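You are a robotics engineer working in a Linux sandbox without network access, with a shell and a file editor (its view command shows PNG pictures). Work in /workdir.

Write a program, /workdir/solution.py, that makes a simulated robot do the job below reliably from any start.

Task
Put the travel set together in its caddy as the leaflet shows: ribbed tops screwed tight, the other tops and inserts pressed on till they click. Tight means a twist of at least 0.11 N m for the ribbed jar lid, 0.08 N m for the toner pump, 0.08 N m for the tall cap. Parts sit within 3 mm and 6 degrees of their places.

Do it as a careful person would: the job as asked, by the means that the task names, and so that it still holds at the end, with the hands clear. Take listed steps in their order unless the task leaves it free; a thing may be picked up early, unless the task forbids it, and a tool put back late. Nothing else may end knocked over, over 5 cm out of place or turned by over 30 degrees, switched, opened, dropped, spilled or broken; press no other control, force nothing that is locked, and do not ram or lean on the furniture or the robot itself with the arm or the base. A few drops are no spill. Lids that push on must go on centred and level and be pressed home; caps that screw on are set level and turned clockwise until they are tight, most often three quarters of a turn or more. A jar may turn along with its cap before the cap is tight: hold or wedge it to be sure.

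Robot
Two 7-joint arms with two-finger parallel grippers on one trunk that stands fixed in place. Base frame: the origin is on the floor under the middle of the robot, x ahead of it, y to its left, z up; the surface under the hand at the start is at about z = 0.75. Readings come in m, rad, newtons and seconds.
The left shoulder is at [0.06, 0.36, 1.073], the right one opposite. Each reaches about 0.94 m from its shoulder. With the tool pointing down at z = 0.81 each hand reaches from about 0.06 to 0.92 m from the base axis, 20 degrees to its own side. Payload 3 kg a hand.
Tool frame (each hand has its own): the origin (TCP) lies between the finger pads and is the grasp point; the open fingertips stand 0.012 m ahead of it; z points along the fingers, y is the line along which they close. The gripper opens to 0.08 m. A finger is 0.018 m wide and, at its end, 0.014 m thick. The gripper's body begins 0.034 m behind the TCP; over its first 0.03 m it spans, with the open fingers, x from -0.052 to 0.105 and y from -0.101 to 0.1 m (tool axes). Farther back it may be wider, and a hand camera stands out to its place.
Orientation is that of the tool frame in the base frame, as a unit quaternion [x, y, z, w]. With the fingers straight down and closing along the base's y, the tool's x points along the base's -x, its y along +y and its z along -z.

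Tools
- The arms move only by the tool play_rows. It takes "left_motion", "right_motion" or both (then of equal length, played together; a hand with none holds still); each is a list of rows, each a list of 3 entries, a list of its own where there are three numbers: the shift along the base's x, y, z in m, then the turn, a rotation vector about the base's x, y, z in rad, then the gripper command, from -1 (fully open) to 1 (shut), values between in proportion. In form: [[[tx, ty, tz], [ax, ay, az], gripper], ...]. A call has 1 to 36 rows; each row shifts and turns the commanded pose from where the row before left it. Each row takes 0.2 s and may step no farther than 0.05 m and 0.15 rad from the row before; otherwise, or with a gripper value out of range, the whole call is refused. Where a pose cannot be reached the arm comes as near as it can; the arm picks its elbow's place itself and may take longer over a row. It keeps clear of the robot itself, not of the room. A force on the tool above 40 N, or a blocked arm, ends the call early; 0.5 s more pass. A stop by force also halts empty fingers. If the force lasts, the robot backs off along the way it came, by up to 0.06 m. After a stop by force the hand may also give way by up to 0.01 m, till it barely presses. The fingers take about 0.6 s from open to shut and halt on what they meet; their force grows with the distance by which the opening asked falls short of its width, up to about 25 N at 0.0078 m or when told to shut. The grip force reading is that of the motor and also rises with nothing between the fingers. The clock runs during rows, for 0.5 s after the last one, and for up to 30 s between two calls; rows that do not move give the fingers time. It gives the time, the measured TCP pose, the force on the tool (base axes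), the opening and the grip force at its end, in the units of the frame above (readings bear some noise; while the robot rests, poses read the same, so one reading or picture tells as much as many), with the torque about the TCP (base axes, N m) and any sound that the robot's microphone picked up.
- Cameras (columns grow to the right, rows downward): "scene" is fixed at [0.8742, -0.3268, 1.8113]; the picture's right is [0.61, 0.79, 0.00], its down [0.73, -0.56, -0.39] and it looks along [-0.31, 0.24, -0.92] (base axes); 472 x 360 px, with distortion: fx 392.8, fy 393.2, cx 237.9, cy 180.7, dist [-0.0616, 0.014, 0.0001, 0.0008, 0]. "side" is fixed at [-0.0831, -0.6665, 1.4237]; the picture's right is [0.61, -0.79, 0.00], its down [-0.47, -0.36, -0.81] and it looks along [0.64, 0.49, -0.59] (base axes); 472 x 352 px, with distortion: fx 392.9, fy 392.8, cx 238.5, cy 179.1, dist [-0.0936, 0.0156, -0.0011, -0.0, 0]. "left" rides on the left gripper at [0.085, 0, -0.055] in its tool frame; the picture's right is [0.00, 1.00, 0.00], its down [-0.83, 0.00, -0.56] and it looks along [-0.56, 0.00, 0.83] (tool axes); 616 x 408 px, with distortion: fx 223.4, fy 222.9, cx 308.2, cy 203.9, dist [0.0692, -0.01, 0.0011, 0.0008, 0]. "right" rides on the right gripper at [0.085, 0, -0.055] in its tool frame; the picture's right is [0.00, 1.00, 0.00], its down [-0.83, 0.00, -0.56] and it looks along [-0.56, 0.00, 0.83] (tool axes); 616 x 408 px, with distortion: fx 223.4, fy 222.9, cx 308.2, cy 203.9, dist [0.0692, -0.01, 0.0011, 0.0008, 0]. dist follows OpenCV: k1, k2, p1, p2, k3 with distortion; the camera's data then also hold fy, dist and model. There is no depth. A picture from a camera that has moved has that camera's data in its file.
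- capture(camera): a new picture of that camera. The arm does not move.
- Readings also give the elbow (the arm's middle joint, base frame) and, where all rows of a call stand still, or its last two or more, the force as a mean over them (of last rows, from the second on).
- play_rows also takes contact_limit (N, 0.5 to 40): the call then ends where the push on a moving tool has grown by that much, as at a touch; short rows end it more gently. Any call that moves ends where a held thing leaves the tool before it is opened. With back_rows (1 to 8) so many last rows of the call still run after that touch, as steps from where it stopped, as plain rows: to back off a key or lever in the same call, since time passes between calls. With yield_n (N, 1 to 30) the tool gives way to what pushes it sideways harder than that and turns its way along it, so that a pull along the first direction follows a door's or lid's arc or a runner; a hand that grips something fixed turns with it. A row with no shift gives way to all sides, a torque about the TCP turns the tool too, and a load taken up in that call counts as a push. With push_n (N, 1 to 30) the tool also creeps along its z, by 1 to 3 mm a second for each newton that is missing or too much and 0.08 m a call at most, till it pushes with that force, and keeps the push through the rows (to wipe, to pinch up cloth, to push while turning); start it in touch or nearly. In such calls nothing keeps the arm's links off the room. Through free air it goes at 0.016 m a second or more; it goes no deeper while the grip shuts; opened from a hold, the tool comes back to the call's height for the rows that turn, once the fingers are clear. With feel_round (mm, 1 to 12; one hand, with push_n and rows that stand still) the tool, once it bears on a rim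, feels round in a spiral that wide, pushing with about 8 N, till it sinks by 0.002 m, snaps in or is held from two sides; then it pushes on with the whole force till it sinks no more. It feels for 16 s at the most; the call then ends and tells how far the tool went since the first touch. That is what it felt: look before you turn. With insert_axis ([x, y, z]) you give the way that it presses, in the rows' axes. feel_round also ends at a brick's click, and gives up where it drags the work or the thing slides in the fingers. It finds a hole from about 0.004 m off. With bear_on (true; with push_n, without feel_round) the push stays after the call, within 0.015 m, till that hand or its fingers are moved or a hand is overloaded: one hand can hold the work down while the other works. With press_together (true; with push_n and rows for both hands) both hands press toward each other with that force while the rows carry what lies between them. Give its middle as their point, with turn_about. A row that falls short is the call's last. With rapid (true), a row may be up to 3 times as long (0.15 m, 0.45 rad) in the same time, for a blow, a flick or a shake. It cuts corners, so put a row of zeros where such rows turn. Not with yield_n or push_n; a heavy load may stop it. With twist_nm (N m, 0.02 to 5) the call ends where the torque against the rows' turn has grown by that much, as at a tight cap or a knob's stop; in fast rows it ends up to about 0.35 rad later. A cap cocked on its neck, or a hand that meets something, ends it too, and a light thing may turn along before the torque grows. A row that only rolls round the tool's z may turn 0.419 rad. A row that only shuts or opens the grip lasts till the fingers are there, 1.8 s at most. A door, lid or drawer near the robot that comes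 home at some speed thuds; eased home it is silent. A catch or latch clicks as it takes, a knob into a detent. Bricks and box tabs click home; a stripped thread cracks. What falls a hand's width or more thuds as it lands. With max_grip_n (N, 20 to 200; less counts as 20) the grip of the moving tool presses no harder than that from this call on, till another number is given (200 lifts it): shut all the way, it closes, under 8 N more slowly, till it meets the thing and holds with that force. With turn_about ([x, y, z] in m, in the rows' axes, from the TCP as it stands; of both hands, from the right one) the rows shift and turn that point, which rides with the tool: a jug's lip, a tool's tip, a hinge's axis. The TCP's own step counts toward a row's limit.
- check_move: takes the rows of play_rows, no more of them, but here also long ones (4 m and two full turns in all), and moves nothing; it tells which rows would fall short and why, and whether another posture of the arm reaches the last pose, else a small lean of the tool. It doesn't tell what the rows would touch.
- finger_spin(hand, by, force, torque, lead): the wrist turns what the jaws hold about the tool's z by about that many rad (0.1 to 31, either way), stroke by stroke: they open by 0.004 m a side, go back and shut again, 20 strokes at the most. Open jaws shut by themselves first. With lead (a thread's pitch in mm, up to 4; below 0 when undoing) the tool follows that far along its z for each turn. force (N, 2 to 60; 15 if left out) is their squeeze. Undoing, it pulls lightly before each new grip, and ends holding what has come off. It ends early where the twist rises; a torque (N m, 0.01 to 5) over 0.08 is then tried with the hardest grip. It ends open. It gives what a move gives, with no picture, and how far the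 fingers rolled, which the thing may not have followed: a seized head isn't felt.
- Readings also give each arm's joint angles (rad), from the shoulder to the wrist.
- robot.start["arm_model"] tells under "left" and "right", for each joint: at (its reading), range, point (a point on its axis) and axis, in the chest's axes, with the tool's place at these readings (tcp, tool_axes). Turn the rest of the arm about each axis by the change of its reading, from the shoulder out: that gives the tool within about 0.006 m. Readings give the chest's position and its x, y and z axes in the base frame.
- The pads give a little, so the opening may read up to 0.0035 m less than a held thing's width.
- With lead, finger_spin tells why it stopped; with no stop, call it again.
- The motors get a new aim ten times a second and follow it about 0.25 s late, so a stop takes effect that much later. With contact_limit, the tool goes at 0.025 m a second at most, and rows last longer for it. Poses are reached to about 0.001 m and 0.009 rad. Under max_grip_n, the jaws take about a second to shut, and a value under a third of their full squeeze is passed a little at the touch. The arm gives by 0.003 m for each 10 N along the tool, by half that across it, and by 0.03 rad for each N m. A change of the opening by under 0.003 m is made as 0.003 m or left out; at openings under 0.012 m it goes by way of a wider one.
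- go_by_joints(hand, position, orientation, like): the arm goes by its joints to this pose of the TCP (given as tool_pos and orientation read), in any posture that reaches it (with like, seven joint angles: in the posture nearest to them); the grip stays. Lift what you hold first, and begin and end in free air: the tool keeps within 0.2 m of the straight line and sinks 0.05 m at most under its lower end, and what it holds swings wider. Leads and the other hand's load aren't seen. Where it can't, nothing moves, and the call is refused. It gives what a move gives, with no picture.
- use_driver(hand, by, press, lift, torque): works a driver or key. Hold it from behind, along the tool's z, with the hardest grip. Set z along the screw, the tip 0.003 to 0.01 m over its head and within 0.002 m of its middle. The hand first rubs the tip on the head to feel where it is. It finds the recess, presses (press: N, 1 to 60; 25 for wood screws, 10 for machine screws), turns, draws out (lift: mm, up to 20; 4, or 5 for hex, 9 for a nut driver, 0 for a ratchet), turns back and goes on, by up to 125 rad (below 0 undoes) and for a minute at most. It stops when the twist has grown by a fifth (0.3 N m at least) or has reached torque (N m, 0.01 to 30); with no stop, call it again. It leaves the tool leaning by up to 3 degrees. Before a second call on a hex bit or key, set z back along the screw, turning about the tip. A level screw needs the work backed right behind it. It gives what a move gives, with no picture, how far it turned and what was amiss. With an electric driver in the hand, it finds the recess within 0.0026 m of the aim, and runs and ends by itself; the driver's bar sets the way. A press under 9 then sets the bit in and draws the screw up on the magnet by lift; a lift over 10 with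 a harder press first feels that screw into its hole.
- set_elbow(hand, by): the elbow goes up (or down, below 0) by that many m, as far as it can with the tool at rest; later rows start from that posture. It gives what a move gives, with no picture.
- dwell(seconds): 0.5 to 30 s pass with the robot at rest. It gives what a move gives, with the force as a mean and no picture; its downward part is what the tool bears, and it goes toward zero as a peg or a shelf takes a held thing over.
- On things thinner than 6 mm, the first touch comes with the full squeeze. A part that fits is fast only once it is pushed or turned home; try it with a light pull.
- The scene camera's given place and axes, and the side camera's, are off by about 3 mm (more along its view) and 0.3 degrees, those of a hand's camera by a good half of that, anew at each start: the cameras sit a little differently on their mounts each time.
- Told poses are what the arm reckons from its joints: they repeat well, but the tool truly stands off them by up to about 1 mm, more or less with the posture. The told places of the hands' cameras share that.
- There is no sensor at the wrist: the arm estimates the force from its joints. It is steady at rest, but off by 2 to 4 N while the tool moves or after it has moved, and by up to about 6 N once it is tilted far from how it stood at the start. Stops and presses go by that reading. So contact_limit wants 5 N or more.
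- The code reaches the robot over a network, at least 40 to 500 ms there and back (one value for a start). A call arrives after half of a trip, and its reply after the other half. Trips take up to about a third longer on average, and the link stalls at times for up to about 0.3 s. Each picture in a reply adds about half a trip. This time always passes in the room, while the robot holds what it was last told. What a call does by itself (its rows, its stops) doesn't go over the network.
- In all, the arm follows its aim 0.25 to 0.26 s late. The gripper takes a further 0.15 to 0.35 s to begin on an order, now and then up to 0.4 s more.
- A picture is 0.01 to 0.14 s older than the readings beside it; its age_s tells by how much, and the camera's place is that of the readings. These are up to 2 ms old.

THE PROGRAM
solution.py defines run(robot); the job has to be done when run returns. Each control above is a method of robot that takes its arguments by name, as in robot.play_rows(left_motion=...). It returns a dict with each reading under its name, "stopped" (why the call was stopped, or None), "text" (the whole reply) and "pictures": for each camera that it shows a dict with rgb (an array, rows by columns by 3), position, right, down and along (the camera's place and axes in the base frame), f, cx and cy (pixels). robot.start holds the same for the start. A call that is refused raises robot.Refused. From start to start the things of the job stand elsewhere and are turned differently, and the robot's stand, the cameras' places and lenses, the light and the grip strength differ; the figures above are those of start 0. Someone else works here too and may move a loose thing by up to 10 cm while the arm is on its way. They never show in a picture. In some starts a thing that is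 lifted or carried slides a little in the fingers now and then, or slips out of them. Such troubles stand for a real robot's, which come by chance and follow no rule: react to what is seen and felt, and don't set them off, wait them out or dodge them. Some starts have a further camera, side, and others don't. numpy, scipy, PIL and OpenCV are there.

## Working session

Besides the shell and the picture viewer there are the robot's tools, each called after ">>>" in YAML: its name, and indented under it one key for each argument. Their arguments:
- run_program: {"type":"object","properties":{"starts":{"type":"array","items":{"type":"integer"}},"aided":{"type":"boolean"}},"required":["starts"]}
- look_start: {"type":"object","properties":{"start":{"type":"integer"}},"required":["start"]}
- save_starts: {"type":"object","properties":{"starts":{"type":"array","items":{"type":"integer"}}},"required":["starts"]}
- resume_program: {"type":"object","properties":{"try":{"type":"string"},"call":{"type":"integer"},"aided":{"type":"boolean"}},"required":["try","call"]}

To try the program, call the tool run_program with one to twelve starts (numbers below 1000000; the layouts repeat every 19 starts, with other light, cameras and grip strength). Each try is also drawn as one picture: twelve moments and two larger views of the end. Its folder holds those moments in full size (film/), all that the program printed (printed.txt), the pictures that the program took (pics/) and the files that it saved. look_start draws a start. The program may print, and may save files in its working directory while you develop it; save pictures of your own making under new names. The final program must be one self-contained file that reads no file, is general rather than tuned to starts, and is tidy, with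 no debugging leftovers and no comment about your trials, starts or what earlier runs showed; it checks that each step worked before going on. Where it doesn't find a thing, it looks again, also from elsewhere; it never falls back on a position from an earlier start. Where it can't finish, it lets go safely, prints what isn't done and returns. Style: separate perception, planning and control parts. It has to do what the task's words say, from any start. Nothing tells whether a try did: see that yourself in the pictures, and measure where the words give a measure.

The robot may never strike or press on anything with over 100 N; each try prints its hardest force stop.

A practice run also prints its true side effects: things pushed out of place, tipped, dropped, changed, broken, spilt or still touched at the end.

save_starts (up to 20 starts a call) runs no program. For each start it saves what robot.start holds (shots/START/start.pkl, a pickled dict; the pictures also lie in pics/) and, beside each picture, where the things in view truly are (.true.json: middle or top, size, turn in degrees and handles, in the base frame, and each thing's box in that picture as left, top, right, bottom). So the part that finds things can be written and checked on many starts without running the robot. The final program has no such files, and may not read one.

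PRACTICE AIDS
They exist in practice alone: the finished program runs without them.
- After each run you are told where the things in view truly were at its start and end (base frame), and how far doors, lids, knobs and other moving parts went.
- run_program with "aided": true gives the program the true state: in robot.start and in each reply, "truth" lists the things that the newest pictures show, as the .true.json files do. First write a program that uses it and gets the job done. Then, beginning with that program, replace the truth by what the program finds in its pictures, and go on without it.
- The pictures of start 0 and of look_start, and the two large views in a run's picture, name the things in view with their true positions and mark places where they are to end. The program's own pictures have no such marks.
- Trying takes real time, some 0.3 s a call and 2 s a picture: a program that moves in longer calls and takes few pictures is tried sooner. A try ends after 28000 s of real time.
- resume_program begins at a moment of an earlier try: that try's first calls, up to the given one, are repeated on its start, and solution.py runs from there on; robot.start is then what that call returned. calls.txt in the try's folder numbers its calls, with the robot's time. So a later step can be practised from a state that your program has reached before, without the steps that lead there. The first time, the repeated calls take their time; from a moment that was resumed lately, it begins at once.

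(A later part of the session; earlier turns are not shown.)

```bash
cd /workdir && cat src/d2_planner.py
```

```text
ROOMY = 15 * MM
FINGER_PLAY = 9 * MM
PAD_MIDDLE = 3 * MM
STEEPEST = 56 * DEG
PARKED = {hand: pose(pointing_down(side * 40 * DEG), [0.42, side * 0.62, 1.1]) for hand, side in zip(HANDS, (1, -1))}


def hull(opening, sweep=0.0, load=None, grip=None):
    """Boxes round a hand with their safety margins, drawn back by the sweep, and round the load that it grips."""
    margins = np.array([1.2, 1.2, 2, 2, 2, 2, 3, 3, 3, 5, 5, 3, 3]) * MM
    boxes = gripper_boxes(opening) + margins[:, None, None] * np.array([-1, 1])[:, None]
    boxes[:, 0, 2] -= sweep
    if load:
        cloud = SHAPES[load].sparse_cloud
        slices = np.array_split(apply(grip.pose, cloud[np.argsort(cloud[:, 2])]), 4)
        boxes = np.vstack([boxes, [(points.min(0), points.max(0)) for points in slices]])
    return boxes


def distance_to_boxes(points, tools, boxes):
    """For each tool pose, how far the points stay from the boxes that ride on it, up to ROOMY."""
    least = np.full(len(tools), ROOMY)
    middles, halves = boxes.mean(1).astype(np.float32), (np.diff(boxes, axis=1)[:, 0] / 2).astype(np.float32)
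    for chunk in (slice(first, first + 24) for first in range(0, len(tools), 24)):
        R, t = tools[chunk, :3, :3], tools[chunk, :3, 3]
        centres, extents = middles @ R.transpose(0, 2, 1) + t[:, None], (halves + ROOMY) @ np.abs(R).transpose(0, 2, 1)
        for middle, half, low, high in zip(middles, halves, (centres - extents).min(0), (centres + extents).max(0)):
            near = points[((points > low) & (points < high)).all(1)]
            if len(near):
                local = R.transpose(0, 2, 1).astype(np.float32) @ (near.T - t[..., None]).astype(np.float32)
                least[chunk] = np.minimum(least[chunk], (np.abs(local - middle[:, None]) - half[:, None]).max(1).min(1))
    return least


def crowding(room):
    """The cost of having only so much room."""
    return np.where(room < 0, np.inf, 3 * (1 - room / ROOMY) ** 2)


def lean_of(tools):
    return np.arccos(np.clip(-tools[..., 2, 2], -1, 1))


def resting(shape, spot, yaw, slant):
    """The pose of a shape that is slanted, then turned about the vertical, and touches the ground over the spot."""
    R = turn(yaw * UP) @ turn([0, slant, 0])
    return pose(R, spot + resting_heights(shape, R[None]) * UP - R @ shape.heart)


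def standoff(name):
    """How far from its grasp a hand is clear of the part."""
    return max(45 * MM, SHAPES[name].height - STEPS[name].hold + 32 * MM)


@dataclass(eq=False)
class Grip:
    """A way to hold a part: its pose in the tool frame, its width between the fingers, and a cost."""

    pose: np.ndarray
    width: float
    cost: float = 0.0

    def displaced(self, error):
        """The grip that comes about if the part is off by a small motion; the jaws undo some of that."""
        return Grip(pose(turn(rotvec_of(error[:3, :3]) * [0, 1, 0]), error[:3, 3] * [1, 0, 1]) @ self.pose, self.width)


def grip_across(lean, height, aside, width, cost):
    """A grip across the part's axis: the pads' middle is at that height, and so far off the axis toward the hand."""
    tool = pose(pointing_down(0, lean), [np.sign(lean) * aside, 0, height])
    return Grip(inverse(backed_off(tool, PAD_MIDDLE)), width, cost + (aside / (7 * MM)) ** 2)


@cache
def standing_grips(name, straight):
    """The ways to hold a standing part: straight along its axis, or also at a slant."""
    step = STEPS[name]
    tall = SHAPES[name].width(step.hold - MM, 2.5 * MM) > step.width - MM
    return [grip_across(lean * DEG, step.hold - PAD_MIDDLE + higher * MM, 0, step.width, 0.2 * higher)
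            for lean in ([0] if straight else [0, -15, 15, -28, 30, 45]) for higher in (0, 2.5, 5)[:2 + (tall and lean != 0)]]


@cache
def lying_grips(name):
    """The ways to hold a lying part: across it wherever its wall is even, and from end to end if it is short."""
    shape, best = SHAPES[name], STEPS[name].hold - PAD_MIDDLE
    asides, found = np.array([0, 2.5, 5, 7]) * MM, []
    for height in (best + 4 * MM, best, *np.arange(best - 6 * MM, 4 * MM, -12 * MM)):
        width = shape.width(height, 12 * MM)
        if shape.width(height, 6 * MM) > width - MM:
            cost = np.sqrt(abs(height - best) / (20 * MM)) + (abs(width - STEPS[name].width) > 2 * MM)
            found += [grip_across(way * lean * DEG, height, aside, width, cost) for way in (-1, 1) for aside in asides
                      for lean in (0, 15, 25, 35, 40, 45, 50, 55, 60, 75, 90, 105, 120, 135)]
    if shape.height < 0.07 and name != "lip balm":
        for flip, aside in itertools.product((1, -1), asides):
            tool = pose(turn([0, np.pi / 2, 0]) @ pointing_down(flip * np.pi / 2), [aside, 0, shape.height / 2])
            found.append(Grip(inverse(backed_off(tool, PAD_MIDDLE)), shape.height, 2.5 + (aside / (7 * MM)) ** 2))
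    return found


@dataclass
class Goals:
    """Poses in which a part may be left, with their costs, and the things that the hand may come close to there."""

    kind: str  # "seat", "floor", or for hanging the pump "stand" or "neck"
    poses: np.ndarray
    costs: np.ndarray
    near: tuple = ()


@dataclass
class Transfer:
    """A plan to pick a part up: with which hand, how the part's frame lies in it, and where it is to go."""

    name: str
    hand: str
    tool: np.ndarray
    grip: Grip
    goals: Goals


@dataclass
class Route:
    """Straight moves, then perhaps a swing by the joints into a posture, and straight moves on from there."""

    first: list
    posture: np.ndarray = None
    then: list = ()


class Planner:
    """Chooses grasps, places, viewpoints and routes that keep an arm clear of the scene and of the parked arm."""

    def __init__(self, scene, kinematics):
        self.scene, self.kinematics = scene, kinematics
        self.parked = {hand: arm.balls(arm.relaxed(PARKED[hand])[0])[0] for hand, arm in kinematics.items()}
        self.failed = []

    def room(self, tools, boxes, ignore=()):
        """How far a hand stays from the things of the scene at each pose; below 0 if it touches them or the table."""
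        corners = np.array(list(itertools.product(*np.moveaxis(boxes, (2, 1), (0, 1))))).transpose(2, 0, 1).reshape(-1, 3)
        corners = corners @ tools[:, :3, :3].transpose(0, 2, 1) + tools[:, None, :3, 3]
        above = (corners[..., 2] - floor_under(corners, self.scene.mats, 4 * MM)).min(1)
        room = np.where(above < 0, above, ROOMY)
        room[above >= 0] = distance_to_boxes(self.scene.obstacles(ignore), tools[above >= 0], boxes)
        return room

    def arm_clear(self, hand, postures):
        """Which postures keep the arm off the table, the leaflet and the parked arm."""
        balls, radii = self.kinematics[hand].balls(postures), Kinematics.BALLS
        other = self.parked[HANDS[hand == "left"]]
        gaps = np.linalg.norm(balls[:, :, None] - other, axis=3) - radii[:, None] - radii
        clear = (gaps.min((1, 2)) > 0.01) & (balls[:, :-1, 2] - radii[:-1] > TABLE + 0.03).all(1)
        for shape, T in self.scene.things():
            if shape.reach > 0.04:
                clear &= (shape.distance(apply(inverse(T), balls[:, :-1])) > radii[:-1]).all(1)
        return clear

    def lifted(self, hand, T, height):
        """The pose raised to that height; at the limits of the arm's reach it also moves away from them."""
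        wrist = (backed_off(T, 0.21)[:3, 3] - self.kinematics[hand].points[0]) * [1, 1, 0]
        rise, reach = max(height - T[2, 3], 0), np.linalg.norm(wrist)
        return shifted(T, rise * UP + np.clip(np.clip(reach, 0.35, 0.78) - reach, -rise, rise) * wrist / reach)

    def strain(self, hand, tools, bound_for=None):
        """The cost of reaching each pose and of rising from it, and the postures for it."""
        arm = self.kinematics[hand]
        postures, slack = arm.relaxed(tools, bound_for)
        hovers = [backed_off(T, 0.055) for T in tools]
        for away in (hovers, [raised(T, 0.02) for T in tools], [self.lifted(hand, T, 0.93) for T in hovers]):
            moved, reached = arm.solve(away, postures, False, 10)
            slack = np.minimum(slack, np.where(reached, arm.slack(moved), -1))
        fine = (slack > 0.15) & self.arm_clear(hand, postures)
        return np.where(fine, 8 * np.maximum(0.6 - slack, 0) ** 2, np.inf), postures

    def grasps(self, name, straight):
        """The tool poses that grasp a part where it is, with their grips and costs."""
        shape, T = SHAPES[name], self.scene.poses[name]
        standing = tilt_of(T) < 30 * DEG
        frames = spun(T, 4) if shape.square else spun(T @ pose(turn(heading(T[2, :3]) * UP)), 36 if standing else 48)
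        if name == "roller ball" and straight:
            slants = [turned_about(T, slant * DEG * level(way * DEG), apply(T, shape.heart))
                      for slant in (15, 30) for way in range(0, 360, 45)]
            frames = np.vstack([frames, *(spun(slanted, 24) for slanted in slants)])
        kinds = standing_grips(name, straight) if standing else lying_grips(name)
        tools = np.vstack([frames @ inverse(grip.pose) for grip in kinds])
        kinds = np.repeat(kinds, len(frames))
        keep = (lean_of(tools) < STEEPEST) & (np.abs(tools[:, 2, 1]) < np.sin(24 * DEG))
        tools, kinds = tools[keep], kinds[keep]
        costs = np.array([grip.cost for grip in kinds]) + lean_of(tools) ** 2 + (not straight) * 3 * np.abs(tools[:, 2, 1])
        for failure in self.failed:
            costs += 3 * (np.abs(tools - failure).max((1, 2)) < 0.6) * (np.abs(tools - failure)[:, :3, 3].max(1) < 10 * MM)
        widths = np.round([grip.width for grip in kinds], 3)
        for width in set(widths):
            boxes, alike = hull(min(width + FINGER_PLAY, 0.08), standoff(name)), np.flatnonzero(widths == width)
            costs[alike] += crowding(self.room(tools[alike], boxes, (name,)))
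            alike = alike[np.isfinite(costs[alike])]
            costs[alike[distance_to_boxes(apply(T, shape.sparse_cloud), tools[alike], boxes) < -MM]] = np.inf
        keep = np.isfinite(costs)
        return tools[keep], kinds[keep], costs[keep]

    def socket(self, name, kind):
        """The part's place in the caddy, or where the pump hangs until it is taken anew."""
        poses = spun(self.scene.socket(name, kind), 4 if SHAPES[name].square else 24)
        return Goals(kind, poses, np.zeros(len(poses)), ("pump stand",) if kind == "stand" else ("caddy", *self.scene.stack(name)))

    def onward_cost(self, name, T):
        """The cost of taking a part to its seat if it stood at that pose."""
        grasp = inverse(standing_grips(name, True)[0].pose)
        seats = spun(self.scene.seat(name), 8) @ grasp
        hands = [hand for hand in HANDS if np.isfinite(self.strain(hand, seats)[0]).any()]
        return self.grasp_costs(name, spun(T, 12) @ grasp, hands).min()

    def upright_rests(self, name, shun):
        """Places to stand a part up; it may be let go at a slant from which it settles upright."""
        shape = SHAPES[name]
        foot = shape.solids[0].profile
        tipping = min(np.arctan2(foot[foot[:, 1] == 0, 0].max() + shape.solids[0].core.min(), shape.heart[2]), 35 * DEG)
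        poses, costs = [], []
        for cost, spot in self.scene.free_spots(name, shun):
            cost += min(self.onward_cost(name, pose(None, spot)), 20)
            for yaw, share in itertools.product(range(0, 360, 30), (0, -0.2, 0.2, -0.4, 0.4)):
                poses.append(resting(shape, spot, yaw * DEG, share * tipping))
                costs.append(cost + 3 * abs(share))
        return Goals("floor", np.reshape(poses, (-1, 4, 4)), np.array(costs))

    def lying_rests(self, name, shun):
        """Places to lay a part down from which it can be stood up."""
        shape, spots = SHAPES[name], self.scene.free_spots(name, shun)
        poses = np.reshape([resting(shape, spot, yaw * DEG, -np.pi / 2) for _, spot in spots for yaw in range(0, 360, 20)], (-1, 4, 4))
        grasp = pose(pointing_down(np.pi, -45 * DEG), [8 * MM, 0, STEPS[name].hold])
        costs = np.repeat([cost for cost, _ in spots], 18) + self.grasp_costs(name, poses @ grasp, HANDS)
        return Goals("floor", np.vstack([poses, poses @ pose(turn(np.pi * UP))]), np.tile(costs, 2))

    def grasp_costs(self, name, tools, hands):
        """The costs of grasping the part at these tool poses with the better of the hands."""
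        ignore = (name, "pump stand") if name == "toner pump" else (name,)
        costs = crowding(self.room(tools, hull(STEPS[name].width + FINGER_PLAY, standoff(name)), ignore))
        return costs + np.min([self.strain(hand, tools)[0] for hand in hands] + [np.full(len(tools), np.inf)], axis=0)

    def releases(self, name, grip, goals):
        """The tool poses that leave a part so gripped at one of the goals, and their costs."""
        tools = goals.poses @ inverse(grip.pose)
        keep = (lean_of(tools) < STEEPEST) & np.isfinite(goals.costs)
        keep &= goals.kind == "floor" or abs(grip.width - STEPS[name].width) < 2 * MM
        tools, boxes = tools[keep], hull(grip.width + FINGER_PLAY, standoff(name))
        costs = goals.costs[keep] + lean_of(tools) ** 2 + crowding(self.room(tools, boxes, (name, *goals.near)))
        best = np.argsort(costs)[:min(40, np.isfinite(costs).sum())]
        return tools[best], costs[best]

    def transfer(self, name, goals):
        """The best plan that brings a part from where it is to one of the goals, or None."""
        tools, kinds, costs = self.grasps(name, goals.kind == "seat")
        plans = []
        for grip in dict.fromkeys(kinds[np.argsort(costs)]):
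            picks = np.flatnonzero(kinds == grip)
            if plans and costs[picks].min() > min(cost for cost, _ in plans) - 0.5:
                break
            drops, drop_costs = self.releases(name, grip, goals)
            for hand in HANDS if len(drops) else ():
                (pick_strain, before), (drop_strain, after) = self.strain(hand, tools[picks]), self.strain(hand, drops)
                total = (costs[picks] + pick_strain)[:, None] + drop_costs + drop_strain
                total += 0.3 * np.abs(before[:, None] - after).max(2) + 0.1 * np.abs(before - Kinematics.REST).sum(1)[:, None]
                best = picks[total.min(1).argmin()]
                if np.isfinite(total.min()):
                    plans.append((total.min(), Transfer(name, hand, tools[best], grip, goals)))
        return min(plans, key=lambda plan: plan[0])[1] if plans else None

    def release(self, hand, posture, name, grip, goals):
        """The best tool pose for leaving a held part at one of the goals, or None."""
        tools, costs = self.releases(name, grip, goals)
        if not len(tools):
            return None
        strain, postures = self.strain(hand, tools)
        costs = costs + strain + 0.5 * np.abs(postures - posture).max(1)
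        return tools[costs.argmin()] if np.isfinite(costs.min()) else None

    def rests(self, name, shun=()):
        """The places for putting a part aside, away from the points to shun: upright ones first, then lying ones."""
        if name != "toner pump":
            yield self.upright_rests(name, shun)
        elif name not in self.scene.poses or tilt_of(self.scene.poses[name]) > 30 * DEG:
            if np.isfinite(self.onward_cost(name, self.scene.socket(name, "stand"))):
                yield self.socket(name, "stand")
            elif "toner bottle" in self.scene.placed:
                yield self.socket(name, "neck")
        yield self.lying_rests(name, shun)

    def relocation(self, name, shun=()):
        """A plan that puts a part aside, or None."""
        return next(filter(None, (self.transfer(name, goals) for goals in self.rests(name, shun))), None)

    def own_move(self, name):
        """A plan that takes the part to its seat or else to a better place to start from."""
        plan = self.transfer(name, self.socket(name, "seat")) if tilt_of(self.scene.poses[name]) < 26 * DEG else None
        return plan or self.relocation(name)

    def supposing(self, changes):
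        """A planner for the scene with some things elsewhere, or gone where their pose is None."""
        other = copy.copy(self)
        other.scene = copy.copy(self.scene)
        other.scene.poses = {name: T for name, T in {**self.scene.poses, **changes}.items() if T is not None}
        return other

    def graspable(self, name):
        tools = np.vstack([self.grasps(name, straight)[0] for straight in (True, False)])
        return len(tools) > 0 and any(np.isfinite(self.strain(hand, tools)[0]).any() for hand in HANDS)

    def next_move(self, name):
        """The next plan on the way to seating a part. Parts that block it, or that it would shut in, are moved first."""
        seat, place = self.scene.seat(name), self.scene.poses[name][:3, 3]
        seated = self.supposing({name: seat})
        for other in self.scene.loose_near([seat[:3, 3]], name):
            plan = not seated.graspable(other) and self.relocation(other, [seat[:3, 3]])
            if plan:
                return plan
        plan, blockers = self.own_move(name), self.scene.loose_near([place, seat[:3, 3]], name)
        for count in range(1, len(blockers) + 1):
            if not plan and self.supposing(dict.fromkeys(blockers[:count])).own_move(name):
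                for other in reversed(blockers[:count]):
                    plan = plan or self.relocation(other, [place, seat[:3, 3]])
        return plan

    def opening(self, name, tool, width):
        """A finger opening for going round a part: a generous one, as far as there is room."""
        for play in (2 * FINGER_PLAY, 1.5 * FINGER_PLAY):
            if width + play < 0.08 and self.room(tool[None], hull(width + play, standoff(name)), (name,))[0] > 2 * MM:
                return width + play
        return min(width + FINGER_PLAY, 0.08)

    def still_fits(self, name, tool, opening):
        """Whether a grasp that has been adjusted keeps the hand off the other things."""
        return self.room(tool[None], hull(opening, standoff(name)), (name,))[0] > -MM

    def lift(self, name, T):
        """How far a part at that pose has to rise to be clear of the things round it."""
        points, shape = apply(inverse(T), self.scene.obstacles((name,))), SHAPES[name]
        points = points[np.linalg.norm(points - shape.middle, axis=1) < shape.reach + 0.1]
        rises = np.arange(0.02, 0.1, 0.01)
        return next((rise for rise in rises if shape.distance(points - rise * T[2, :3]).min(initial=1) > 6 * MM), 0.1)

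    def viewpoint(self, hand, posture, eye, target):
        """A tool pose that has the camera at about that place, with the target well in view, or None."""
        axes = np.array([pointing_down(yaw * DEG, lean * DEG) for yaw in range(0, 360, 20) for lean in range(0, 41, 10)])
        sight = unit(target - eye) @ (axes @ CAMERA_MOUNT[:3, :3])
        costs = 2 * (sight[:, 0] / 0.55) ** 4 + 2 * ((sight[:, 1] + 0.12) / 0.25) ** 4
        for height in (0, 0.04, 0.08):
            tools = np.array([pose(R, eye + height * UP - R @ CAMERA_MOUNT[:3, 3]) for R in axes[costs < 4]])
            if len(tools):
                strain, postures = self.strain(hand, tools)
                total = costs[costs < 4] + strain + np.abs(postures - posture).max(1)
                total[self.room(tools, hull(0.08)) < ROOMY] = np.inf
                if np.isfinite(total.min()):
                    return tools[total.argmin()]
        return None

    def second_view(self, hand, tool, target, boxes, bound_for=None):
        """A tool pose near the given one from which the camera sees the target from another side."""
        eye = apply(tool, CAMERA_MOUNT[:3, 3])
        toward = (target - eye) * [1, 1, 0]
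        nearer = toward * max(0.0, 1 - 0.025 / max(np.linalg.norm(toward), MM))
        aside = 0.07 * unit(tool[:3, 1] * [1, 1, 0])
        shifts = [nearer, aside, -aside] if np.linalg.norm(nearer) > 0.045 and lean_of(tool) < 25 * DEG else [aside, -aside]
        tools = np.array([shifted(tool, shift + height * UP) for height in (0.015, 0.045) for shift in shifts])
        fine = np.isfinite(self.strain(hand, tools, bound_for)[0]) & (self.room(tools, boxes) > 8 * MM)
        return tools[fine.argmax()] if fine.any() else raised(tool, 0.06)

    def turning_range(self, hand, posture, tool, name):
        """How far a hand round a seated part can turn about the vertical, clockwise and the other way."""
        arm, boxes = self.kinematics[hand], hull(STEPS[name].width + FINGER_PLAY)
        ranges, sense = [], np.sign(arm.forward(posture)[1][0, 6, 2])
        for way in (-1, 1):
            angles = np.arange(0, max(way * sense * (limit[6] - posture[6]) for limit in (arm.low, arm.high)) - 0.3, 5 * DEG)
            tools = np.reshape([turned_about(tool, way * angle * UP, tool[:3, 3]) for angle in angles], (-1, 4, 4))
            blocked = np.flatnonzero(self.room(tools, boxes, (name, "caddy", *self.scene.stack(name))) < MM)
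            ranges.append(max(0, (blocked[0] if len(blocked) else len(angles)) - 1) * 5 * DEG)
        return ranges

    def route(self, hand, posture, start, goal, boxes, bound_for=None):
        """A way to the goal that rises no higher than it must and ends in a good posture, or None."""
        arm = self.kinematics[hand]
        (wanted,), (slack,) = arm.relaxed(goal, bound_for)
        direct = None
        for height in np.arange(max(start[2, 3], goal[2, 3]), 1.2, 0.015):
            corners = [start, self.lifted(hand, start, height), self.lifted(hand, goal, height), goal]
            if self.room(waypoints(corners[1:3], 0.015, 0.12), boxes).min() > 0.8 * ROOMY:
                postures = arm.follow(posture, corners)
                if postures is not None and self.arm_clear(hand, postures).all():
                    direct = Route(corners[1:])
                    if np.abs(postures[-1] - wanted).max() < 0.6 and arm.slack(postures[-1]) > min(0.3, slack - 0.1):
                        return direct
                break
        return (slack > 0 and self.swing_route(hand, posture, start, wanted, goal, boxes)) or direct

    def swing_route(self, hand, posture, start, wanted, goal, boxes):
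        """A route that goes by the joints, high above the things, or None."""
        arm = self.kinematics[hand]
        for height in np.arange(0.94, 1.15, 0.05):
            leaving, landing = self.lifted(hand, start, height), self.lifted(hand, goal, height)
            up, down = arm.follow(posture, [start, leaving]), arm.follow(wanted, [goal, landing])
            if up is None or down is None:
                continue
            postures = np.linspace(up[-1], down[-1], 30)
            tools = np.array([raised(T, -0.02) for T in arm.tools(postures)])
            if self.room(tools, boxes).min() >= ROOMY and self.arm_clear(hand, postures).all():
                return Route([leaving], down[-1], [landing, goal])
        return None
```

```bash
cd /workdir && cat z_dev.py logv.py ed.py; cat src/b2_parts.py
```

```text
# ---- development only ----
import pickle, time, traceback
LOG, PICS, STATE = [], [0], {}
def _plain(x):
    if isinstance(x, View): return ('view', x.index, x.hand, x.opening, x.tool, x.mount, x.gain, x.load and (x.load_name, x.load[1]))
    if isinstance(x, Shape): return 'shape'
    if isinstance(x, (list, tuple)): return type(x)(_plain(v) for v in x)
    if isinstance(x, (Arm,)): return x.hand
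    if isinstance(x, Transfer): return ('plan', x.name, x.hand, x.tool, x.grip.pose, x.grip.width, x.goals.kind)
    if isinstance(x, Goals): return x.kind
    if isinstance(x, Exception): return str(x)
    return x
def _wrap(cls, name, scene=True):
    f = getattr(cls, name)
    def g(self, *a, **k):
        S = self.scene; e = dict(op=name, t=STATE.get('t'), call=STATE.get('n'), args=_plain(a), before=dict(S.poses), placed=list(S.placed), truth=STATE.get('truth')); LOG.append(e); c = time.process_time()
        try:
            r = f(self, *a, **k); e['result'] = _plain(r); return r
        except Exception as x:
            e['error'] = repr(x); raise
        finally:
            e['after'] = dict(S.poses); e['cpu'] = time.process_time() - c; e['t1'] = STATE.get('t')
    setattr(cls, name, g)
for _n in [n for n in vars(Observer) if not n.startswith('_') and n not in ('evidence', 'CLOSE', 'follow') and callable(getattr(Observer, n))]: _wrap(Observer, _n)
for _n in ('pick', 'insert', 'set_down', 'click_on', 'screw_on', 'square_up', 'check_seated', 'search', 'find_socket', 'place', 'survey'):
    if hasattr(Assembler, _n): _wrap(Assembler, _n)
_wrap(Planner, 'next_move')
_look = Arm.look
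def look(self):
    v = _look(self); v.index = STATE['n']; v.load_name = self.load; return v
Arm.look = look
class Recorder:
    def __init__(s, robot): s.r = robot; s.start = robot.start; s.Refused = robot.Refused; STATE['n'] = 0
    def __getattr__(s, name):
        def f(**k):
            e = dict(op='call', name=name, k=k); LOG.append(e)
            try: o = getattr(s.r, name)(**k)
            except s.Refused as x:
                e['refused'] = str(x); raise
            STATE['n'] += 1; STATE['t'] = o.get('time_s', STATE.get('t')); e['call'] = STATE['n']
            if o.get('truth'): STATE['truth'] = o['truth']
            e['reply'] = {a: b for a, b in o.items() if a not in ('pictures', 'arm_model')}
            return o
        return f
_run, _init = run, Assembler.__init__
def init(self, robot): _init(self, robot); STATE['job'] = self
Assembler.__init__ = init
def run(robot):
    try: _run(Recorder(robot))
    except Exception: traceback.print_exc()
    S = STATE['job'].scene; print('t=%.0f calls=%d cpu=%.0f' % (STATE['t'], STATE['n'], time.process_time()))
    pickle.dump(dict(log=LOG, table=S.table, bare=S.bare), open('log.pkl', 'wb'))
from lib import *
use('a_','b1','b2','b3','b4','b5','c1','c2','c3','c4','c5','c6','d1','d2')
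def rundir(r):
    if '_' in str(r):
        a,b=str(r).split('_'); return f'/workdir/runs/{int(a):03d}_start{b}'
    return glob.glob(f'/workdir/runs/{int(r):03d}_start*')[0]
class Run:
    def __init__(s,r):
        s.dir=rundir(r); s.D=pickle.load(open(s.dir+'/log.pkl','rb')); s.log=s.D['log']
        fs=sorted((f for f in glob.glob(s.dir+'/pics/*.png') if int(f.split('/')[-1].split('_')[0])>0),key=lambda f:int(f.split('/')[-1].split('_')[0])); cs=[e['call'] for e in s.log if e['op']=='call' and e['name']=='capture']
        s.files=dict(zip(cs,fs[-len(cs):]))
    def view(s,v):
        _,i,h,op,tool,mount,gain,load=v; f=s.files[i]
        w=View(loadpic(f),h,op,mount,load and (SHAPES[load[0]],load[1])); w.tool=tool; w.gain=gain; w.index=i; return w
    def scene(s,e):
        S=Scene(); S.poses=dict(e['before']); S.placed=list(e['placed']); S.table=s.D['table']; S.bare=s.D['bare']; return S
    def ops(s,*names): return [e for e in s.log if e['op'] in names]
def tru(e,n):
    for t in e.get('truth') or []:
        if TRUE_NAME.get(t['name'],t['name'])==n: return t
def err(e,n,T):
    t=tru(e,n)
    if T is None: return 'none'
    c=apply(T,SHAPES[n].middle)
    return ('e=%s tilt %.0f/%d'%(((c-t['centre'])*1000).round(1),tilt_of(T)/DEG,t['tilt'])) if t else 'p=%s tilt %.0f'%((c*1000).round(),tilt_of(T)/DEG)
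def tool_of(o,h): return pose(Rotation.from_quat(o[h+'_orientation']).as_matrix(),o[h+'_tool_pos'])
def callstr(e):
    k=e['k']; o=e.get('reply')
    if o is None: return 'REFUSED %s %s'%(e['name'],e.get('refused'))
    if e['name']=='capture': return '%d capture'%e['call']
    h=k.get('hand') or ('left' if 'left_motion' in k else 'right'); T=tool_of(o,h); r=k.get(h+'_motion',[])
    return '%d t%.0f %s %s n%d d=%s %s-> %s yaw %.0f lean %.1f F=%s Mz %.2f w%.1f g%.0f %s %s'%(e['call'],o['time_s'],e['name'][:4],h[0],len(r),(np.sum([x[0] for x in r],0)*1000).round(1) if r else '',' '.join('%s=%s'%(a[:5],b) for a,b in k.items() if a in('contact_limit','push_n','twist_nm')),(T[:3,3]*1000).round(1),heading(-T[:3,0])/DEG,lean_of(T)/DEG,np.round(o[h+'_wrist_force']).astype(int),o[h+'_torque'][2],o[h+'_width']*1000,o[h+'_grasp_force'],(o['stopped'] or '')[:40],o.get('heard',''))
def line(e):
    op,a=e['op'],e.get('args'); r=e.get('result'); x=' ERR '+e['error'][:90] if 'error' in e else ''
    if op=='call': return '      '+callstr(e)
    head='%s t%.0f %s'%(e['call'],e['t'] or 0,op)
    if op=='confirm': n=a[0]; return '%s %s %s: %s -> %s'%(head,n,r,err(e,n,e['before'].get(n)),err(e,n,e['after'].get(n)))
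    if op=='next_move': return '%s %s -> %s cpu %.0f'%(head,a[0],r and '%s %s lean %.0f w%.0f %s'%(r[1],r[2],lean_of(r[3])/DEG,r[5]*1000,r[6]),e['cpu'])
    if op=='grip_seen': return '%s %s d=%s rot %.1f'%(head,a[0],((r-a[1])[:3,3]*1000).round(1),turn_between(r,a[1])/DEG)
    if op=='follow_socket':
        ch={n:((e['after'][n]-T)[:3,3]*1000).round(1) for n,T in e['before'].items() if n in('caddy','pump stand',carriers(a[0])[-1]) and n in e['after'] and differ(T,e['after'][n])}
        return '%s %s %s %s'%(head,a[0],r,' '.join('%s %s %s'%(n,d,err(e,n,e['after'][n])[:24] if tru(e,n) else '') for n,d in ch.items()))
    if op=='seen_seated': return '%s %s %s'%(head,a[0],err(e,a[0],r))
    if op=='find_parts': return '%s %s'%(head,' | '.join('%s %s'%(n,err(e,n,e['after'].get(n))) for n in a[0] if len(a[0])<5 or n not in e['after'] or (tru(e,n) and np.abs(apply(e['after'][n],SHAPES[n].middle)-tru(e,n)['centre']).max()>0.003)))
    if op=='check_neighbours':
        gone=set(e['before'])-set(e['after']); return '%s %s'%(head,gone) if gone else None
    if op in('pick','find_socket','place') and not x: return None
    return '%s %s %s%s (%.0fs)'%(head,[b for b in a if isinstance(b,str)],r if isinstance(r,(bool,np.bool_)) else '',x,(e['t1'] or 0)-(e['t'] or 0))
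if __name__=='__main__':
    R=Run(sys.argv[1]); lo,hi=(map(int,sys.argv[2:4]) if len(sys.argv)>3 else (0,1e9)); calls=len(sys.argv)>4
    for e in R.log:
        if lo<=(e.get('call') or lo)<=hi and (e['op']!='call' or calls or ('refused' in e and len(sys.argv)<4)):
            l=line(e)
            if l: print(l)
import glob
def sub(prefix, old, new, count=1):
    f=glob.glob(f'/workdir/src/{prefix}*.py')[0]; s=open(f).read()
    assert s.count(old)>=1, (prefix, old[:60], 'not found')
    assert count!=1 or s.count(old)==1, (prefix, old[:60], s.count(old))
    open(f,'w').write(s.replace(old,new))
def between(prefix, first, nxt, new):
    """replaces from the text first up to (not including) the text nxt"""
    f=glob.glob(f'/workdir/src/{prefix}*.py')[0]; s=open(f).read()
    i=s.index(first); j=s.index(nxt,i+len(first)) if nxt else len(s)
    open(f,'w').write(s[:i]+new+s[j:])


def cap(radius, height, bore, depth, bevel, dome=0.0):
    """A cap that is open below, with a bevelled and perhaps domed top."""
    crown = [(0.5 * radius, height - 0.25 * dome)] if dome else []
    return Lathe([(0, depth), (bore, depth), (bore, 0), (radius, 0), (radius, height - dome - bevel),
                  (radius - bevel, height - dome), *crown, (0, height)])


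def body(half, corner, height, foot, shoulder):
    """A square body with rounded corners and a bevelled foot and shoulder; without a corner, a round one."""
    corner = corner or half
    return Lathe([(0, 0), (corner - foot, 0), (corner, foot), (corner, height - shoulder), (corner - shoulder, height),
                  (0, height)], core=(half - corner, half - corner))


def tube(foot, top, radius, bore, floor):
    return Lathe([(0, foot), (radius, foot), (radius, top), (bore, top), (bore, floor), (0, floor)])


def steps(*sections):
    """Cylinders on top of each other, each given by its radius and the height of its top."""
    feet = [0] + [top for _, top in sections]
    return Lathe([(0, 0), *((r, z) for (r, top), foot in zip(sections, feet) for z in (foot, top)), (0, feet[-1])])


def well(name, radius, flat=0):
    return Lathe([(radius + 3, 22.4), (radius, 22.4), (radius, 6)], (flat, flat), WELLS[name], hollow=True)


def painted(material, *lathes, **more):
    return Shape(*lathes, paint=[(material, None)], **more)


TABLE = 0.75
MAT = 0.756
WELL_FLOOR = 6 * MM
WELLS = {"toner bottle": (-68, 34), "roller bottle": (0, 34), "talc shaker": (68, 34),
         "square jar": (-68, -34), "lip balm": (0, -34), "brush handle": (68, -34)}

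SHAPES = {
    "caddy": painted("cream", Lathe([(0, 0), (3.5, 0), (3.6, 21.8), (0, 22.4)], core=(101, 64)),
                     well("toner bottle", 9.1, 9.5), well("roller bottle", 18.3), well("talc shaker", 19.7),
                     well("square jar", 11.8, 12.9), well("lip balm", 10.7), well("brush handle", 12.7), spacing=4 * MM),
    "leaflet": painted("paper", Lathe([(0, 0), (1, 0), (1, 298), (0, 298)], core=(0.01, 208)), spacing=10 * MM),
    "basket": Shape(Lathe([(0, 0), (29, 0), (40, 62.2), (0, 64)], core=(125, 91.9)), paint=[("wicker", 60), ("wares", None)],
                    spacing=10 * MM),
    "mat": painted("mat", Lathe([(0, 0), (1, 0), (1, 6), (0, 6)], core=(118.2, 133.3)), spacing=8 * MM),
    "pump stand": painted("mat", tube(0, 61, 13.3, 5.8, 5)),
    "square jar": painted("maroon", body(23.6, 10.9, 31.9, 0.9, 0.5), tube(28, 40.7, 19.5, 16.9, 33)),
    "toner bottle": painted("teal", body(17.4, 7.1, 71.5, 0.8, 0.3), tube(70, 83.6, 9.1, 7.2, 75)),
    "jar lid": painted("pink", cap(23.8, 23, 21, 20, 0.3, 0.3)),
    "talc shaker": painted("navy", body(18.9, 0, 55.4, 0.6, 2.6), tube(54, 65.2, 15.3, 13.5, 59)),
    "roller bottle": painted("orange", body(17.2, 0, 55.4, 0.9, 0.3), tube(52, 64.6, 13.1, 11.1, 57)),
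    "tall cap": painted("peach", cap(17.2, 37, 15, 33, 1.9, 1.1)),
    "talc cap": painted("sky", cap(18.7, 21.3, 16.3, 19, 0.8, 1)),
    "cream refill": Shape(body(16.4, 0, 46.8, 1.6, 0.3), paint=[("white", 46), ("pink", None)]),
    "brush handle": painted("green", body(11.8, 0, 45.5, 0.5, 0.8), tube(43, 53.8, 2.5, 0.1, 50)),
    "brush head": Shape(steps((15.9, 8.5), (13.6, 12.5), (12.1, 24.1)), paint=[("green", 14), ("bristle", None)]),
    "lip balm": Shape(body(9.7, 0, 32.2, 0.9, 0.8), steps((8.1, 43.9), (6.7, 49)), paint=[("yellow", 46), ("wax", None)]),
    "toner pump": painted("white", steps((1.8, 44.7), (4.3, 57.9), (13.6, 74.1), (10.8, 79.6), (2.2, 89))),
    "sifter": painted("cream", steps((12.8, 5.3), (15.9, 14.7))),
    "balm cap": painted("yellow", cap(10.2, 23, 8.8, 20, 0.6), spacing=2 * MM),
    "pump button": painted("teal", cap(8.8, 14.5, 2.7, 9, 0.6, 0.6), spacing=2 * MM),
    "roller ball": painted("white", Lathe([(10 * np.sin(a).round(6), 10 - 10 * np.cos(a)) for a in np.linspace(0, np.pi, 15)]),
                           spacing=2 * MM),
    "ball holder": painted("grey", steps((10.3, 10)), tube(7.3, 19.7, 12.9, 10.5, 12), spacing=2 * MM),
    "wide cover": Shape(cap(15.8, 25.2, 14.6, 20, 0.4), paint=[("haze", 22), ("frost", None)]),
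    "narrow cover": Shape(cap(13, 24.7, 12.1, 22, 0.4), paint=[("haze", 24), ("frost", None)]),
}
SHAPES["left mat"] = SHAPES["right mat"] = SHAPES["mat"]
```

```bash
cd /workdir && cat t_mock.py mock_all.sh; cat src/c4_find.py
```

```text
"""Control flow and routes against a kinematic mock of the robot; perception is replaced by the stored survey."""
from lib import *
use('a_','b1','b2','b3','b4','b5','c1','c2','c3','c4','c5','c6','d1','d2','e1','e2')
import types
class Refused(Exception): pass
class Fake:
    Refused=Refused
    def __init__(s,start):
        s.start=start; s.K={h:Kinematics(start['arm_model'][h],pose(np.array(start['chest axes']).T,start['chest position'])) for h in HANDS}
        s.q={h:np.array(start[h+'_joint angles']) for h in HANDS}; s.w={h:0.08 for h in HANDS}; s.held={h:0 for h in HANDS}; s.t=0; s.pics=0; s.jumps=0; s.turned=0; s.bad=[]
        s.start={**start,**s.reply()}
    def reply(s,**k):
        o=dict(stopped=None,time_s=s.t)
        for h in HANDS:
            T=s.K[h].tools(s.q[h])[0]; o.update({h+'_tool_pos':T[:3,3],h+'_orientation':Rotation.from_matrix(T[:3,:3]).as_quat(),h+'_joint angles':s.q[h],h+'_wrist_force':[0,0,0],h+'_width':s.w[h],h+'_torque':[0,0,0],h+'_grasp_force':25})
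        return {**o,**k}
    def play_rows(s,**k):
        h='left' if 'left_motion' in k else 'right'; rows=k[h+'_motion']; assert 1<=len(rows)<=36; T=s.K[h].tools(s.q[h])[0]; extra={}; s.t+=0.8
        for d,w,g in rows:
            assert np.linalg.norm(d)<=0.05 and np.linalg.norm(w)<=0.15 and -1<=g<=1,(d,w,g)
            T=pose(turn(w)@T[:3,:3],T[:3,3]+d); (q,),(ok,)=s.K[h].solve(T,s.q[h],False,8); s.q[h]=q; s.t+=max(0.2,np.linalg.norm(d)/0.025*('contact_limit' in k))
            if not ok: s.bad.append('unreach %s %s %s %s'%(h,T[:3,3].round(2),q.round(2),[x for x in k if 'motion' not in x]))
            if g<1: s.held[h]=0
            s.w[h]=max(0.04*(1-g),s.held[h])
            if 'twist_nm' in k:
                s.turned-=w[2]
                if s.turned>2*np.pi*STEPS[s.job.arms[h].load].turns: extra['stopped']='twist'; break
        if k.get('contact_limit',0)>10: extra['heard']='snap'; s.turned=0
        if k.get('contact_limit',0)==TOUCH: s.turned=0
        return s.reply(**extra)
    def go_by_joints(s,hand,position,orientation,like):
        (q,),(ok,)=s.K[hand].solve(pose(Rotation.from_quat(orientation).as_matrix(),position),np.array(like),False,20)
        if not ok: raise Refused()
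        s.t+=0.8+2*np.abs(q-s.q[hand]).max(); s.q[hand]=q; s.jumps+=1; return s.reply()
def sim(s,D=None,quiet=False):
    D=D or {n:v[0] for n,v in pickle.load(open(f'tmp/det{s}.pkl','rb')).items()}; R=Fake(pickle.load(open(f'shots/{s%19}/start.pkl','rb'))); J=R.job=Assembler(R); S=J.scene; out=[]; t0=time.time()
    def look(a): R.pics+=1; R.t+=0.5; return types.SimpleNamespace(eye=apply(a.tool,CAMERA_MOUNT[:3,3]))
    hold=Arm.hold
    def held(a,name,grip): R.held[a.hand]=grip.width; return hold(a,name,grip)
    for a in J.arms.values(): a.look=types.MethodType(look,a); a.calibrate=lambda v:None; a.hold=types.MethodType(held,a)
    def fixtures(v): S.poses.update({n:D[n] for n in FIXTURES}); S.table,S.bare=pickle.load(open(f'tmp/bare{s}.pkl','rb')); return True
    def parts(names,views,c,r):
        if len(views)<6: out.append('%d views'%len(views))
        for n in names: S.put(n,D[n])
    O=J.observer; O.find_fixtures=fixtures; O.find_parts=parts; O.confirm=O.follow_socket=lambda *a:True; O.check_neighbours=lambda *a:None; O.orient=lambda n,v:S.oriented.add(n); O.grip_seen=lambda n,held,v:held; O.seen_seated=lambda n,v:S.seat(n)
    carry=J.carry_out
    def carry_out(p):
        a=tilt_of(S.poses[p.name]); start=S.poses[p.name][:3,3]; room=J.planner.room(p.tool[None],hull(p.grip.width+FINGER_PLAY,standoff(p.name)),(p.name,))[0]; t=R.t; carry(p)
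        if p.goals.kind!='seat': out.append('%s:%s %.0f>%.0f%s w%.0f %.0fcm'%(p.name,p.hand[0],a/DEG,tilt_of(S.poses[p.name])/DEG,p.goals.kind[0],p.grip.width*1000,100*np.linalg.norm(S.poses[p.name][:3,3]-start)))
        if room<2*MM: out.append('tight %s %.1f'%(p.name,room*1000))
        if R.t-t>90: out.append('slow %s %.0f'%(p.name,R.t-t))
    J.carry_out=carry_out; globals()['print']=lambda *a,**k: out.append(' '.join(map(str,a)).upper())
    try: J.work(); [J.park(a) for a in J.arms.values()]
    except Setback as x: out.append('STOP %s'%x)
    finally: del globals()['print']
    left=[n for n in STEPS if n not in S.placed]
    print(s,'cpu %.0f t %.0f pics %d jumps %d'%(time.time()-t0,R.t,R.pics,R.jumps),'LEFT %s'%left if left else '',R.bad[:1] or '',' | '.join(out),flush=True)
if __name__=='__main__':
    for s in (list(map(int,sys.argv[1:])) or STARTS): sim(s)
export OMP_NUM_THREADS=1 OPENBLAS_NUM_THREADS=1
(python t_mock.py 0 2 3 4 5 7 9 10 11 12 > tmp/o1 2>&1 &  python t_mock.py 13 14 15 16 17 18 20 25 27 > tmp/o2 2>&1; wait); cat tmp/o1 tmp/o2 | cut -c1-520


LOOSE_ORDER = ("square jar", "toner bottle", "jar lid", "talc shaker", "roller bottle", "tall cap", "talc cap", "cream refill",
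               "brush handle", "brush head", "lip balm", "toner pump", "sifter", "balm cap", "pump button", "roller ball",
               "ball holder", "wide cover", "narrow cover")
CREDIBLE, CONVINCING, PLAIN = 1.1, 1.4, 2.0
CADDY_YAWS = np.arange(8) * np.pi / 8
LEAFLET_LEAN = 31 * DEG
STAND_ON_MAT = pose(None, [88 * MM, 101 * MM, 6 * MM])
PUMP_IN_STAND = pose(None, [0, 0, 3.5 * MM])


def tilt_of(T):
    return angle_between(T[:3, 2], UP)


def lies(T):
    return abs(T[2, 2]) < 0.7


def upright(T, pivot=np.zeros(3)):
    return turned_about(T, swing(T[:3, 2], UP), apply(T, pivot))


def flipped(shape, T):
    return turned_about(T, np.pi * T[:3, 0], apply(T, shape.heart))


def aligned(shape, T, like):
    """The pose turned about the shape's own axis to be as like the other as its symmetry allows."""
    R = T[:3, :3].T @ like[:3, :3]
    angle = np.arctan2(R[1, 0] - R[0, 1], R[0, 0] + R[1, 1])
    return T @ pose(turn((angle - shape.square * wrapped(angle, np.pi / 2)) * UP))


def apart(shape, A, B):
    """How far the shape's two ends are from each other's places at two poses."""
    ends = [np.zeros(3), 2 * shape.middle]
    return float(np.linalg.norm(apply(A, ends) - apply(B, ends), axis=1).max())


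def attitudes(shape):
    """A spread of the ways in which a loose part may lean, lie or stand on its head."""
    slender = shape.height > 4 * shape.half_width
    tilts = [(15, 4), (60, 6), (90, 20 if slender else 10), (180, shape.height < 3 * shape.half_width)]
    spins = [0, 45 * DEG] if shape.square else [0]
    return [turn(way * UP) @ turn([0, tilt * DEG, 0]) @ turn(spin * UP) for tilt, count in tilts
            for way in np.arange(count) * 2 * np.pi / max(count, 1) for spin in spins[:2 if tilt < 30 else 1]]


def floor_under(points, mats, margin=0.0):
    """The height of the table or mat under each point, with the mats taken larger by the margin."""
    half = SHAPES["mat"].solids[0].core + MM + margin
    on_mat = [(np.abs(apply(inverse(mat), points)[..., :2]) < half).all(-1) for mat in mats]
    return np.where(np.any(on_mat, 0), MAT, TABLE)


def unrest(shape, T, mats):
    """How far a pose would have a thing sink into the table or a mat, or float above them."""
    cloud = apply(T, shape.cloud)
    sunk = (floor_under(cloud, mats, -4 * MM) - cloud[:, 2]).max()
    afloat = (cloud[:, 2] - floor_under(cloud, mats, 4 * MM)).min()
    return max(sunk - 2 * MM, afloat - 2 * MM, 0.0)


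def coverage(evidence, shape, T):
    """From 1 where the pictures show the shape's colours at that pose to -1 where they show ground; 0 if it is hidden."""
    (total,), (seen,) = evidence.score(shape, evidence.votes(shape), T[None, :3, :3], apply(T, shape.heart)[None])
    return float(total / max(seen, 0.5))


def judged(evidence, shape, votes, fit):
    """Adds how well the colours fill the fit's outline and stop there, and what the fit is worth in all."""
    R, heart = fit.pose[None, :3, :3], apply(fit.pose, shape.heart)[None]
    (total,), (seen,) = evidence.score(shape, votes, R, heart)
    (wide_total,), (wide_seen,) = evidence.score(shape, votes, R, heart, 1.5)
    beyond = (wide_total - total) / max(wide_seen - seen, 0.1)
    fit.fill = float(total / max(seen, 0.1) - max(beyond + 0.2, 0))
    fit.worth = fit.fill * min(seen, 1.3) ** 0.5 + 1.5 * fit.support
    return fit


def candidates(evidence, shape, votes, spots, axes, tumbling, random):
    """The few distinct poses near the spots that cover the shape's colours best."""
    places, axes = map(np.array, zip(*itertools.product(spots, axes)))
    found = []
    for T in climb(evidence, shape, votes, axes, places, tumbling, random):
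        marks = apply(T, [np.zeros(3), 2 * shape.middle, [shape.radius * shape.square, 0, 0]])
        if all(np.abs(marks - other).max() > 0.25 * shape.half_width for _, other in found):
            found.append((T, marks))
    return [T for T, _ in found[:4]]


def find_standing(shape, evidence, area, yaws, random, lean=0.0):
    """Finds a large thing that stands on the table at about one of the yaws."""
    votes = evidence.votes(shape)
    axes = [turn(yaw * UP) @ turn([0, lean, 0]) for yaw in yaws]
    spots = [spot for _, spot in evidence.spots(shape, votes, area, [TABLE + shape.heart[2] * np.cos(lean)], 3)]
    spots += [spots[0] + 0.3 * shape.half_width * level(way * np.pi / 2)[:2] for way in range(4)]
    poses = [raised(T, TABLE - T[2, 3]) for T in candidates(evidence, shape, votes, spots, axes, False, random)]
    if shape is SHAPES["caddy"]:
        poses += [T @ pose(turn(np.pi * UP)) for T in poses]
    tie = stiffness([10 * MM, 10 * MM, 0.5 * MM], [0.001, 0.001, 0.1])
    fits = [judged(evidence, shape, votes, fit_pose(shape, T, evidence.views, tie, (), (14, 10, 7, 5, 3, 2))) for T in poses]
    return max(fits, key=lambda fit: fit.worth, default=None)


def settled(shape, T, mats):
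    """The nearest pose in which a shape stands or lies flat; if that is about on the table or a mat, then right on it."""
    up, heart = T[2, :3], apply(T, shape.heart)
    side = level(heading(up) - shape.square * wrapped(heading(up), np.pi / 2))
    T = turned_about(T, swing(T[:3, :3] @ max(UP, -UP, side, key=lambda way: way @ up), UP), heart)
    rise = floor_under(heart, mats) + resting_heights(shape, T[None, :3, :3])[0] - heart[2]
    return raised(T, rise * (abs(rise) < 5 * MM))


def fit_loose(shape, T, views, others, mats, reaches=(5, 4, 3, 3, 2, 2)):
    """Fits a loose part. One that all but stands or lies flat is taken to do so, unless a mat's edge may tilt it."""
    fit = fit_pose(shape, T, views, stiffness(4 * MM, 0.2), others, reaches, pivot=shape.heart)
    flat = settled(shape, fit.pose, mats)
    if turn_between(flat, fit.pose) < 14 * DEG:
        tie, cloud = stiffness([3 * MM, 3 * MM, 0.5 * MM], [0.002, 0.002, 0.1]), apply(flat, shape.sparse_cloud)
        flat_fit = fit_pose(shape, flat, views, tie, others, (3, 2, 2), pivot=shape.heart)
        even = floor_under(cloud, mats, 2 * MM).max() == floor_under(cloud, mats, -2 * MM).min()
        if flat_fit.support > fit.support - (0.12 if even or turn_between(flat, fit.pose) < 5 * DEG else 0.02):
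            return flat_fit
    return fit


def openness(shape, T, views, others, end):
    """How open a cap looks at its foot (0) or its top (1): above 0 if open, below if shut, 0 if out of sight.

    A bore is darker than its rim and than the wall. The open end of a clear cap lets more of the table shine through."""
    ring, found = np.array([level(angle * DEG) for angle in range(0, 360, 30)]), []
    for view in views:
        sight = unit(apply(inverse(T), view.eye) - shape.middle)
        disc = np.vstack([0.25 * ring, 0.55 * ring]) * shape.bore + end * shape.height * UP
        rim = ring * (shape.bore + shape.radius) / 2 + end * shape.height * UP
        wall = [shape.radius * level(heading(sight) + aside) + height * shape.height * UP
                for aside in np.linspace(-0.6, 0.6, 7) for height in (0.35, 0.5, 0.65)]
        if (2 * end - 1) * sight[2] > 0.35 and in_sight(view, apply(T, np.vstack([disc, wall])), others).mean() > 0.9:
            disc, rim, wall = (np.median(sample(view.tones, view.project(apply(T, points))), 0) for points in (disc, rim, wall))
            clear = shape.paint[0][0] == "haze"
            found.append((wall - disc) @ [0, 3, 1] - 0.2 if clear else (rim + 0.5 * wall - 1.5 * disc)[2] - 0.55)
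    return float(np.mean(found)) if found else 0.0


def find_loose(name, evidence, area, others, mats, random):
    """Finds a part that stands, leans or lies within the area."""
    shape = SHAPES[name]
    votes = evidence.votes(shape)

    def rated(T):
        fit = judged(evidence, shape, votes, fit_loose(shape, T, evidence.views, others, mats))
        fit.worth -= unrest(shape, fit.pose, mats) / (10 * MM) + 0.2 * (tilt_of(fit.pose) > 105 * DEG)
        return fit

    spins = [turn(spin * DEG * UP) for spin in ([0, 30, 60] if shape.square else [0])]
    fits = []
    for rank, (strength, spot) in enumerate(evidence.spots(shape, votes, area, [TABLE + shape.heart[2], TABLE + shape.half_width], 12)):
        best = max([fit.worth for fit in fits], default=0)
        if best > CONVINCING and (rank > 2 or strength < 0.1):
            break
        here = [rated(T) for T in candidates(evidence, shape, votes, [spot], spins, False, random)[:2]]
        if max(fit.worth for fit in here) < PLAIN:
            here += [rated(T) for T in candidates(evidence, shape, votes, [spot], attitudes(shape), True, random)[:3]]
        fits += here
    best = max(fits, key=lambda fit: fit.worth)
    if tilt_of(best.pose) > 45 * DEG:
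        return max(best, rated(flipped(shape, best.pose)), key=lambda fit: fit.worth)
    return best
```

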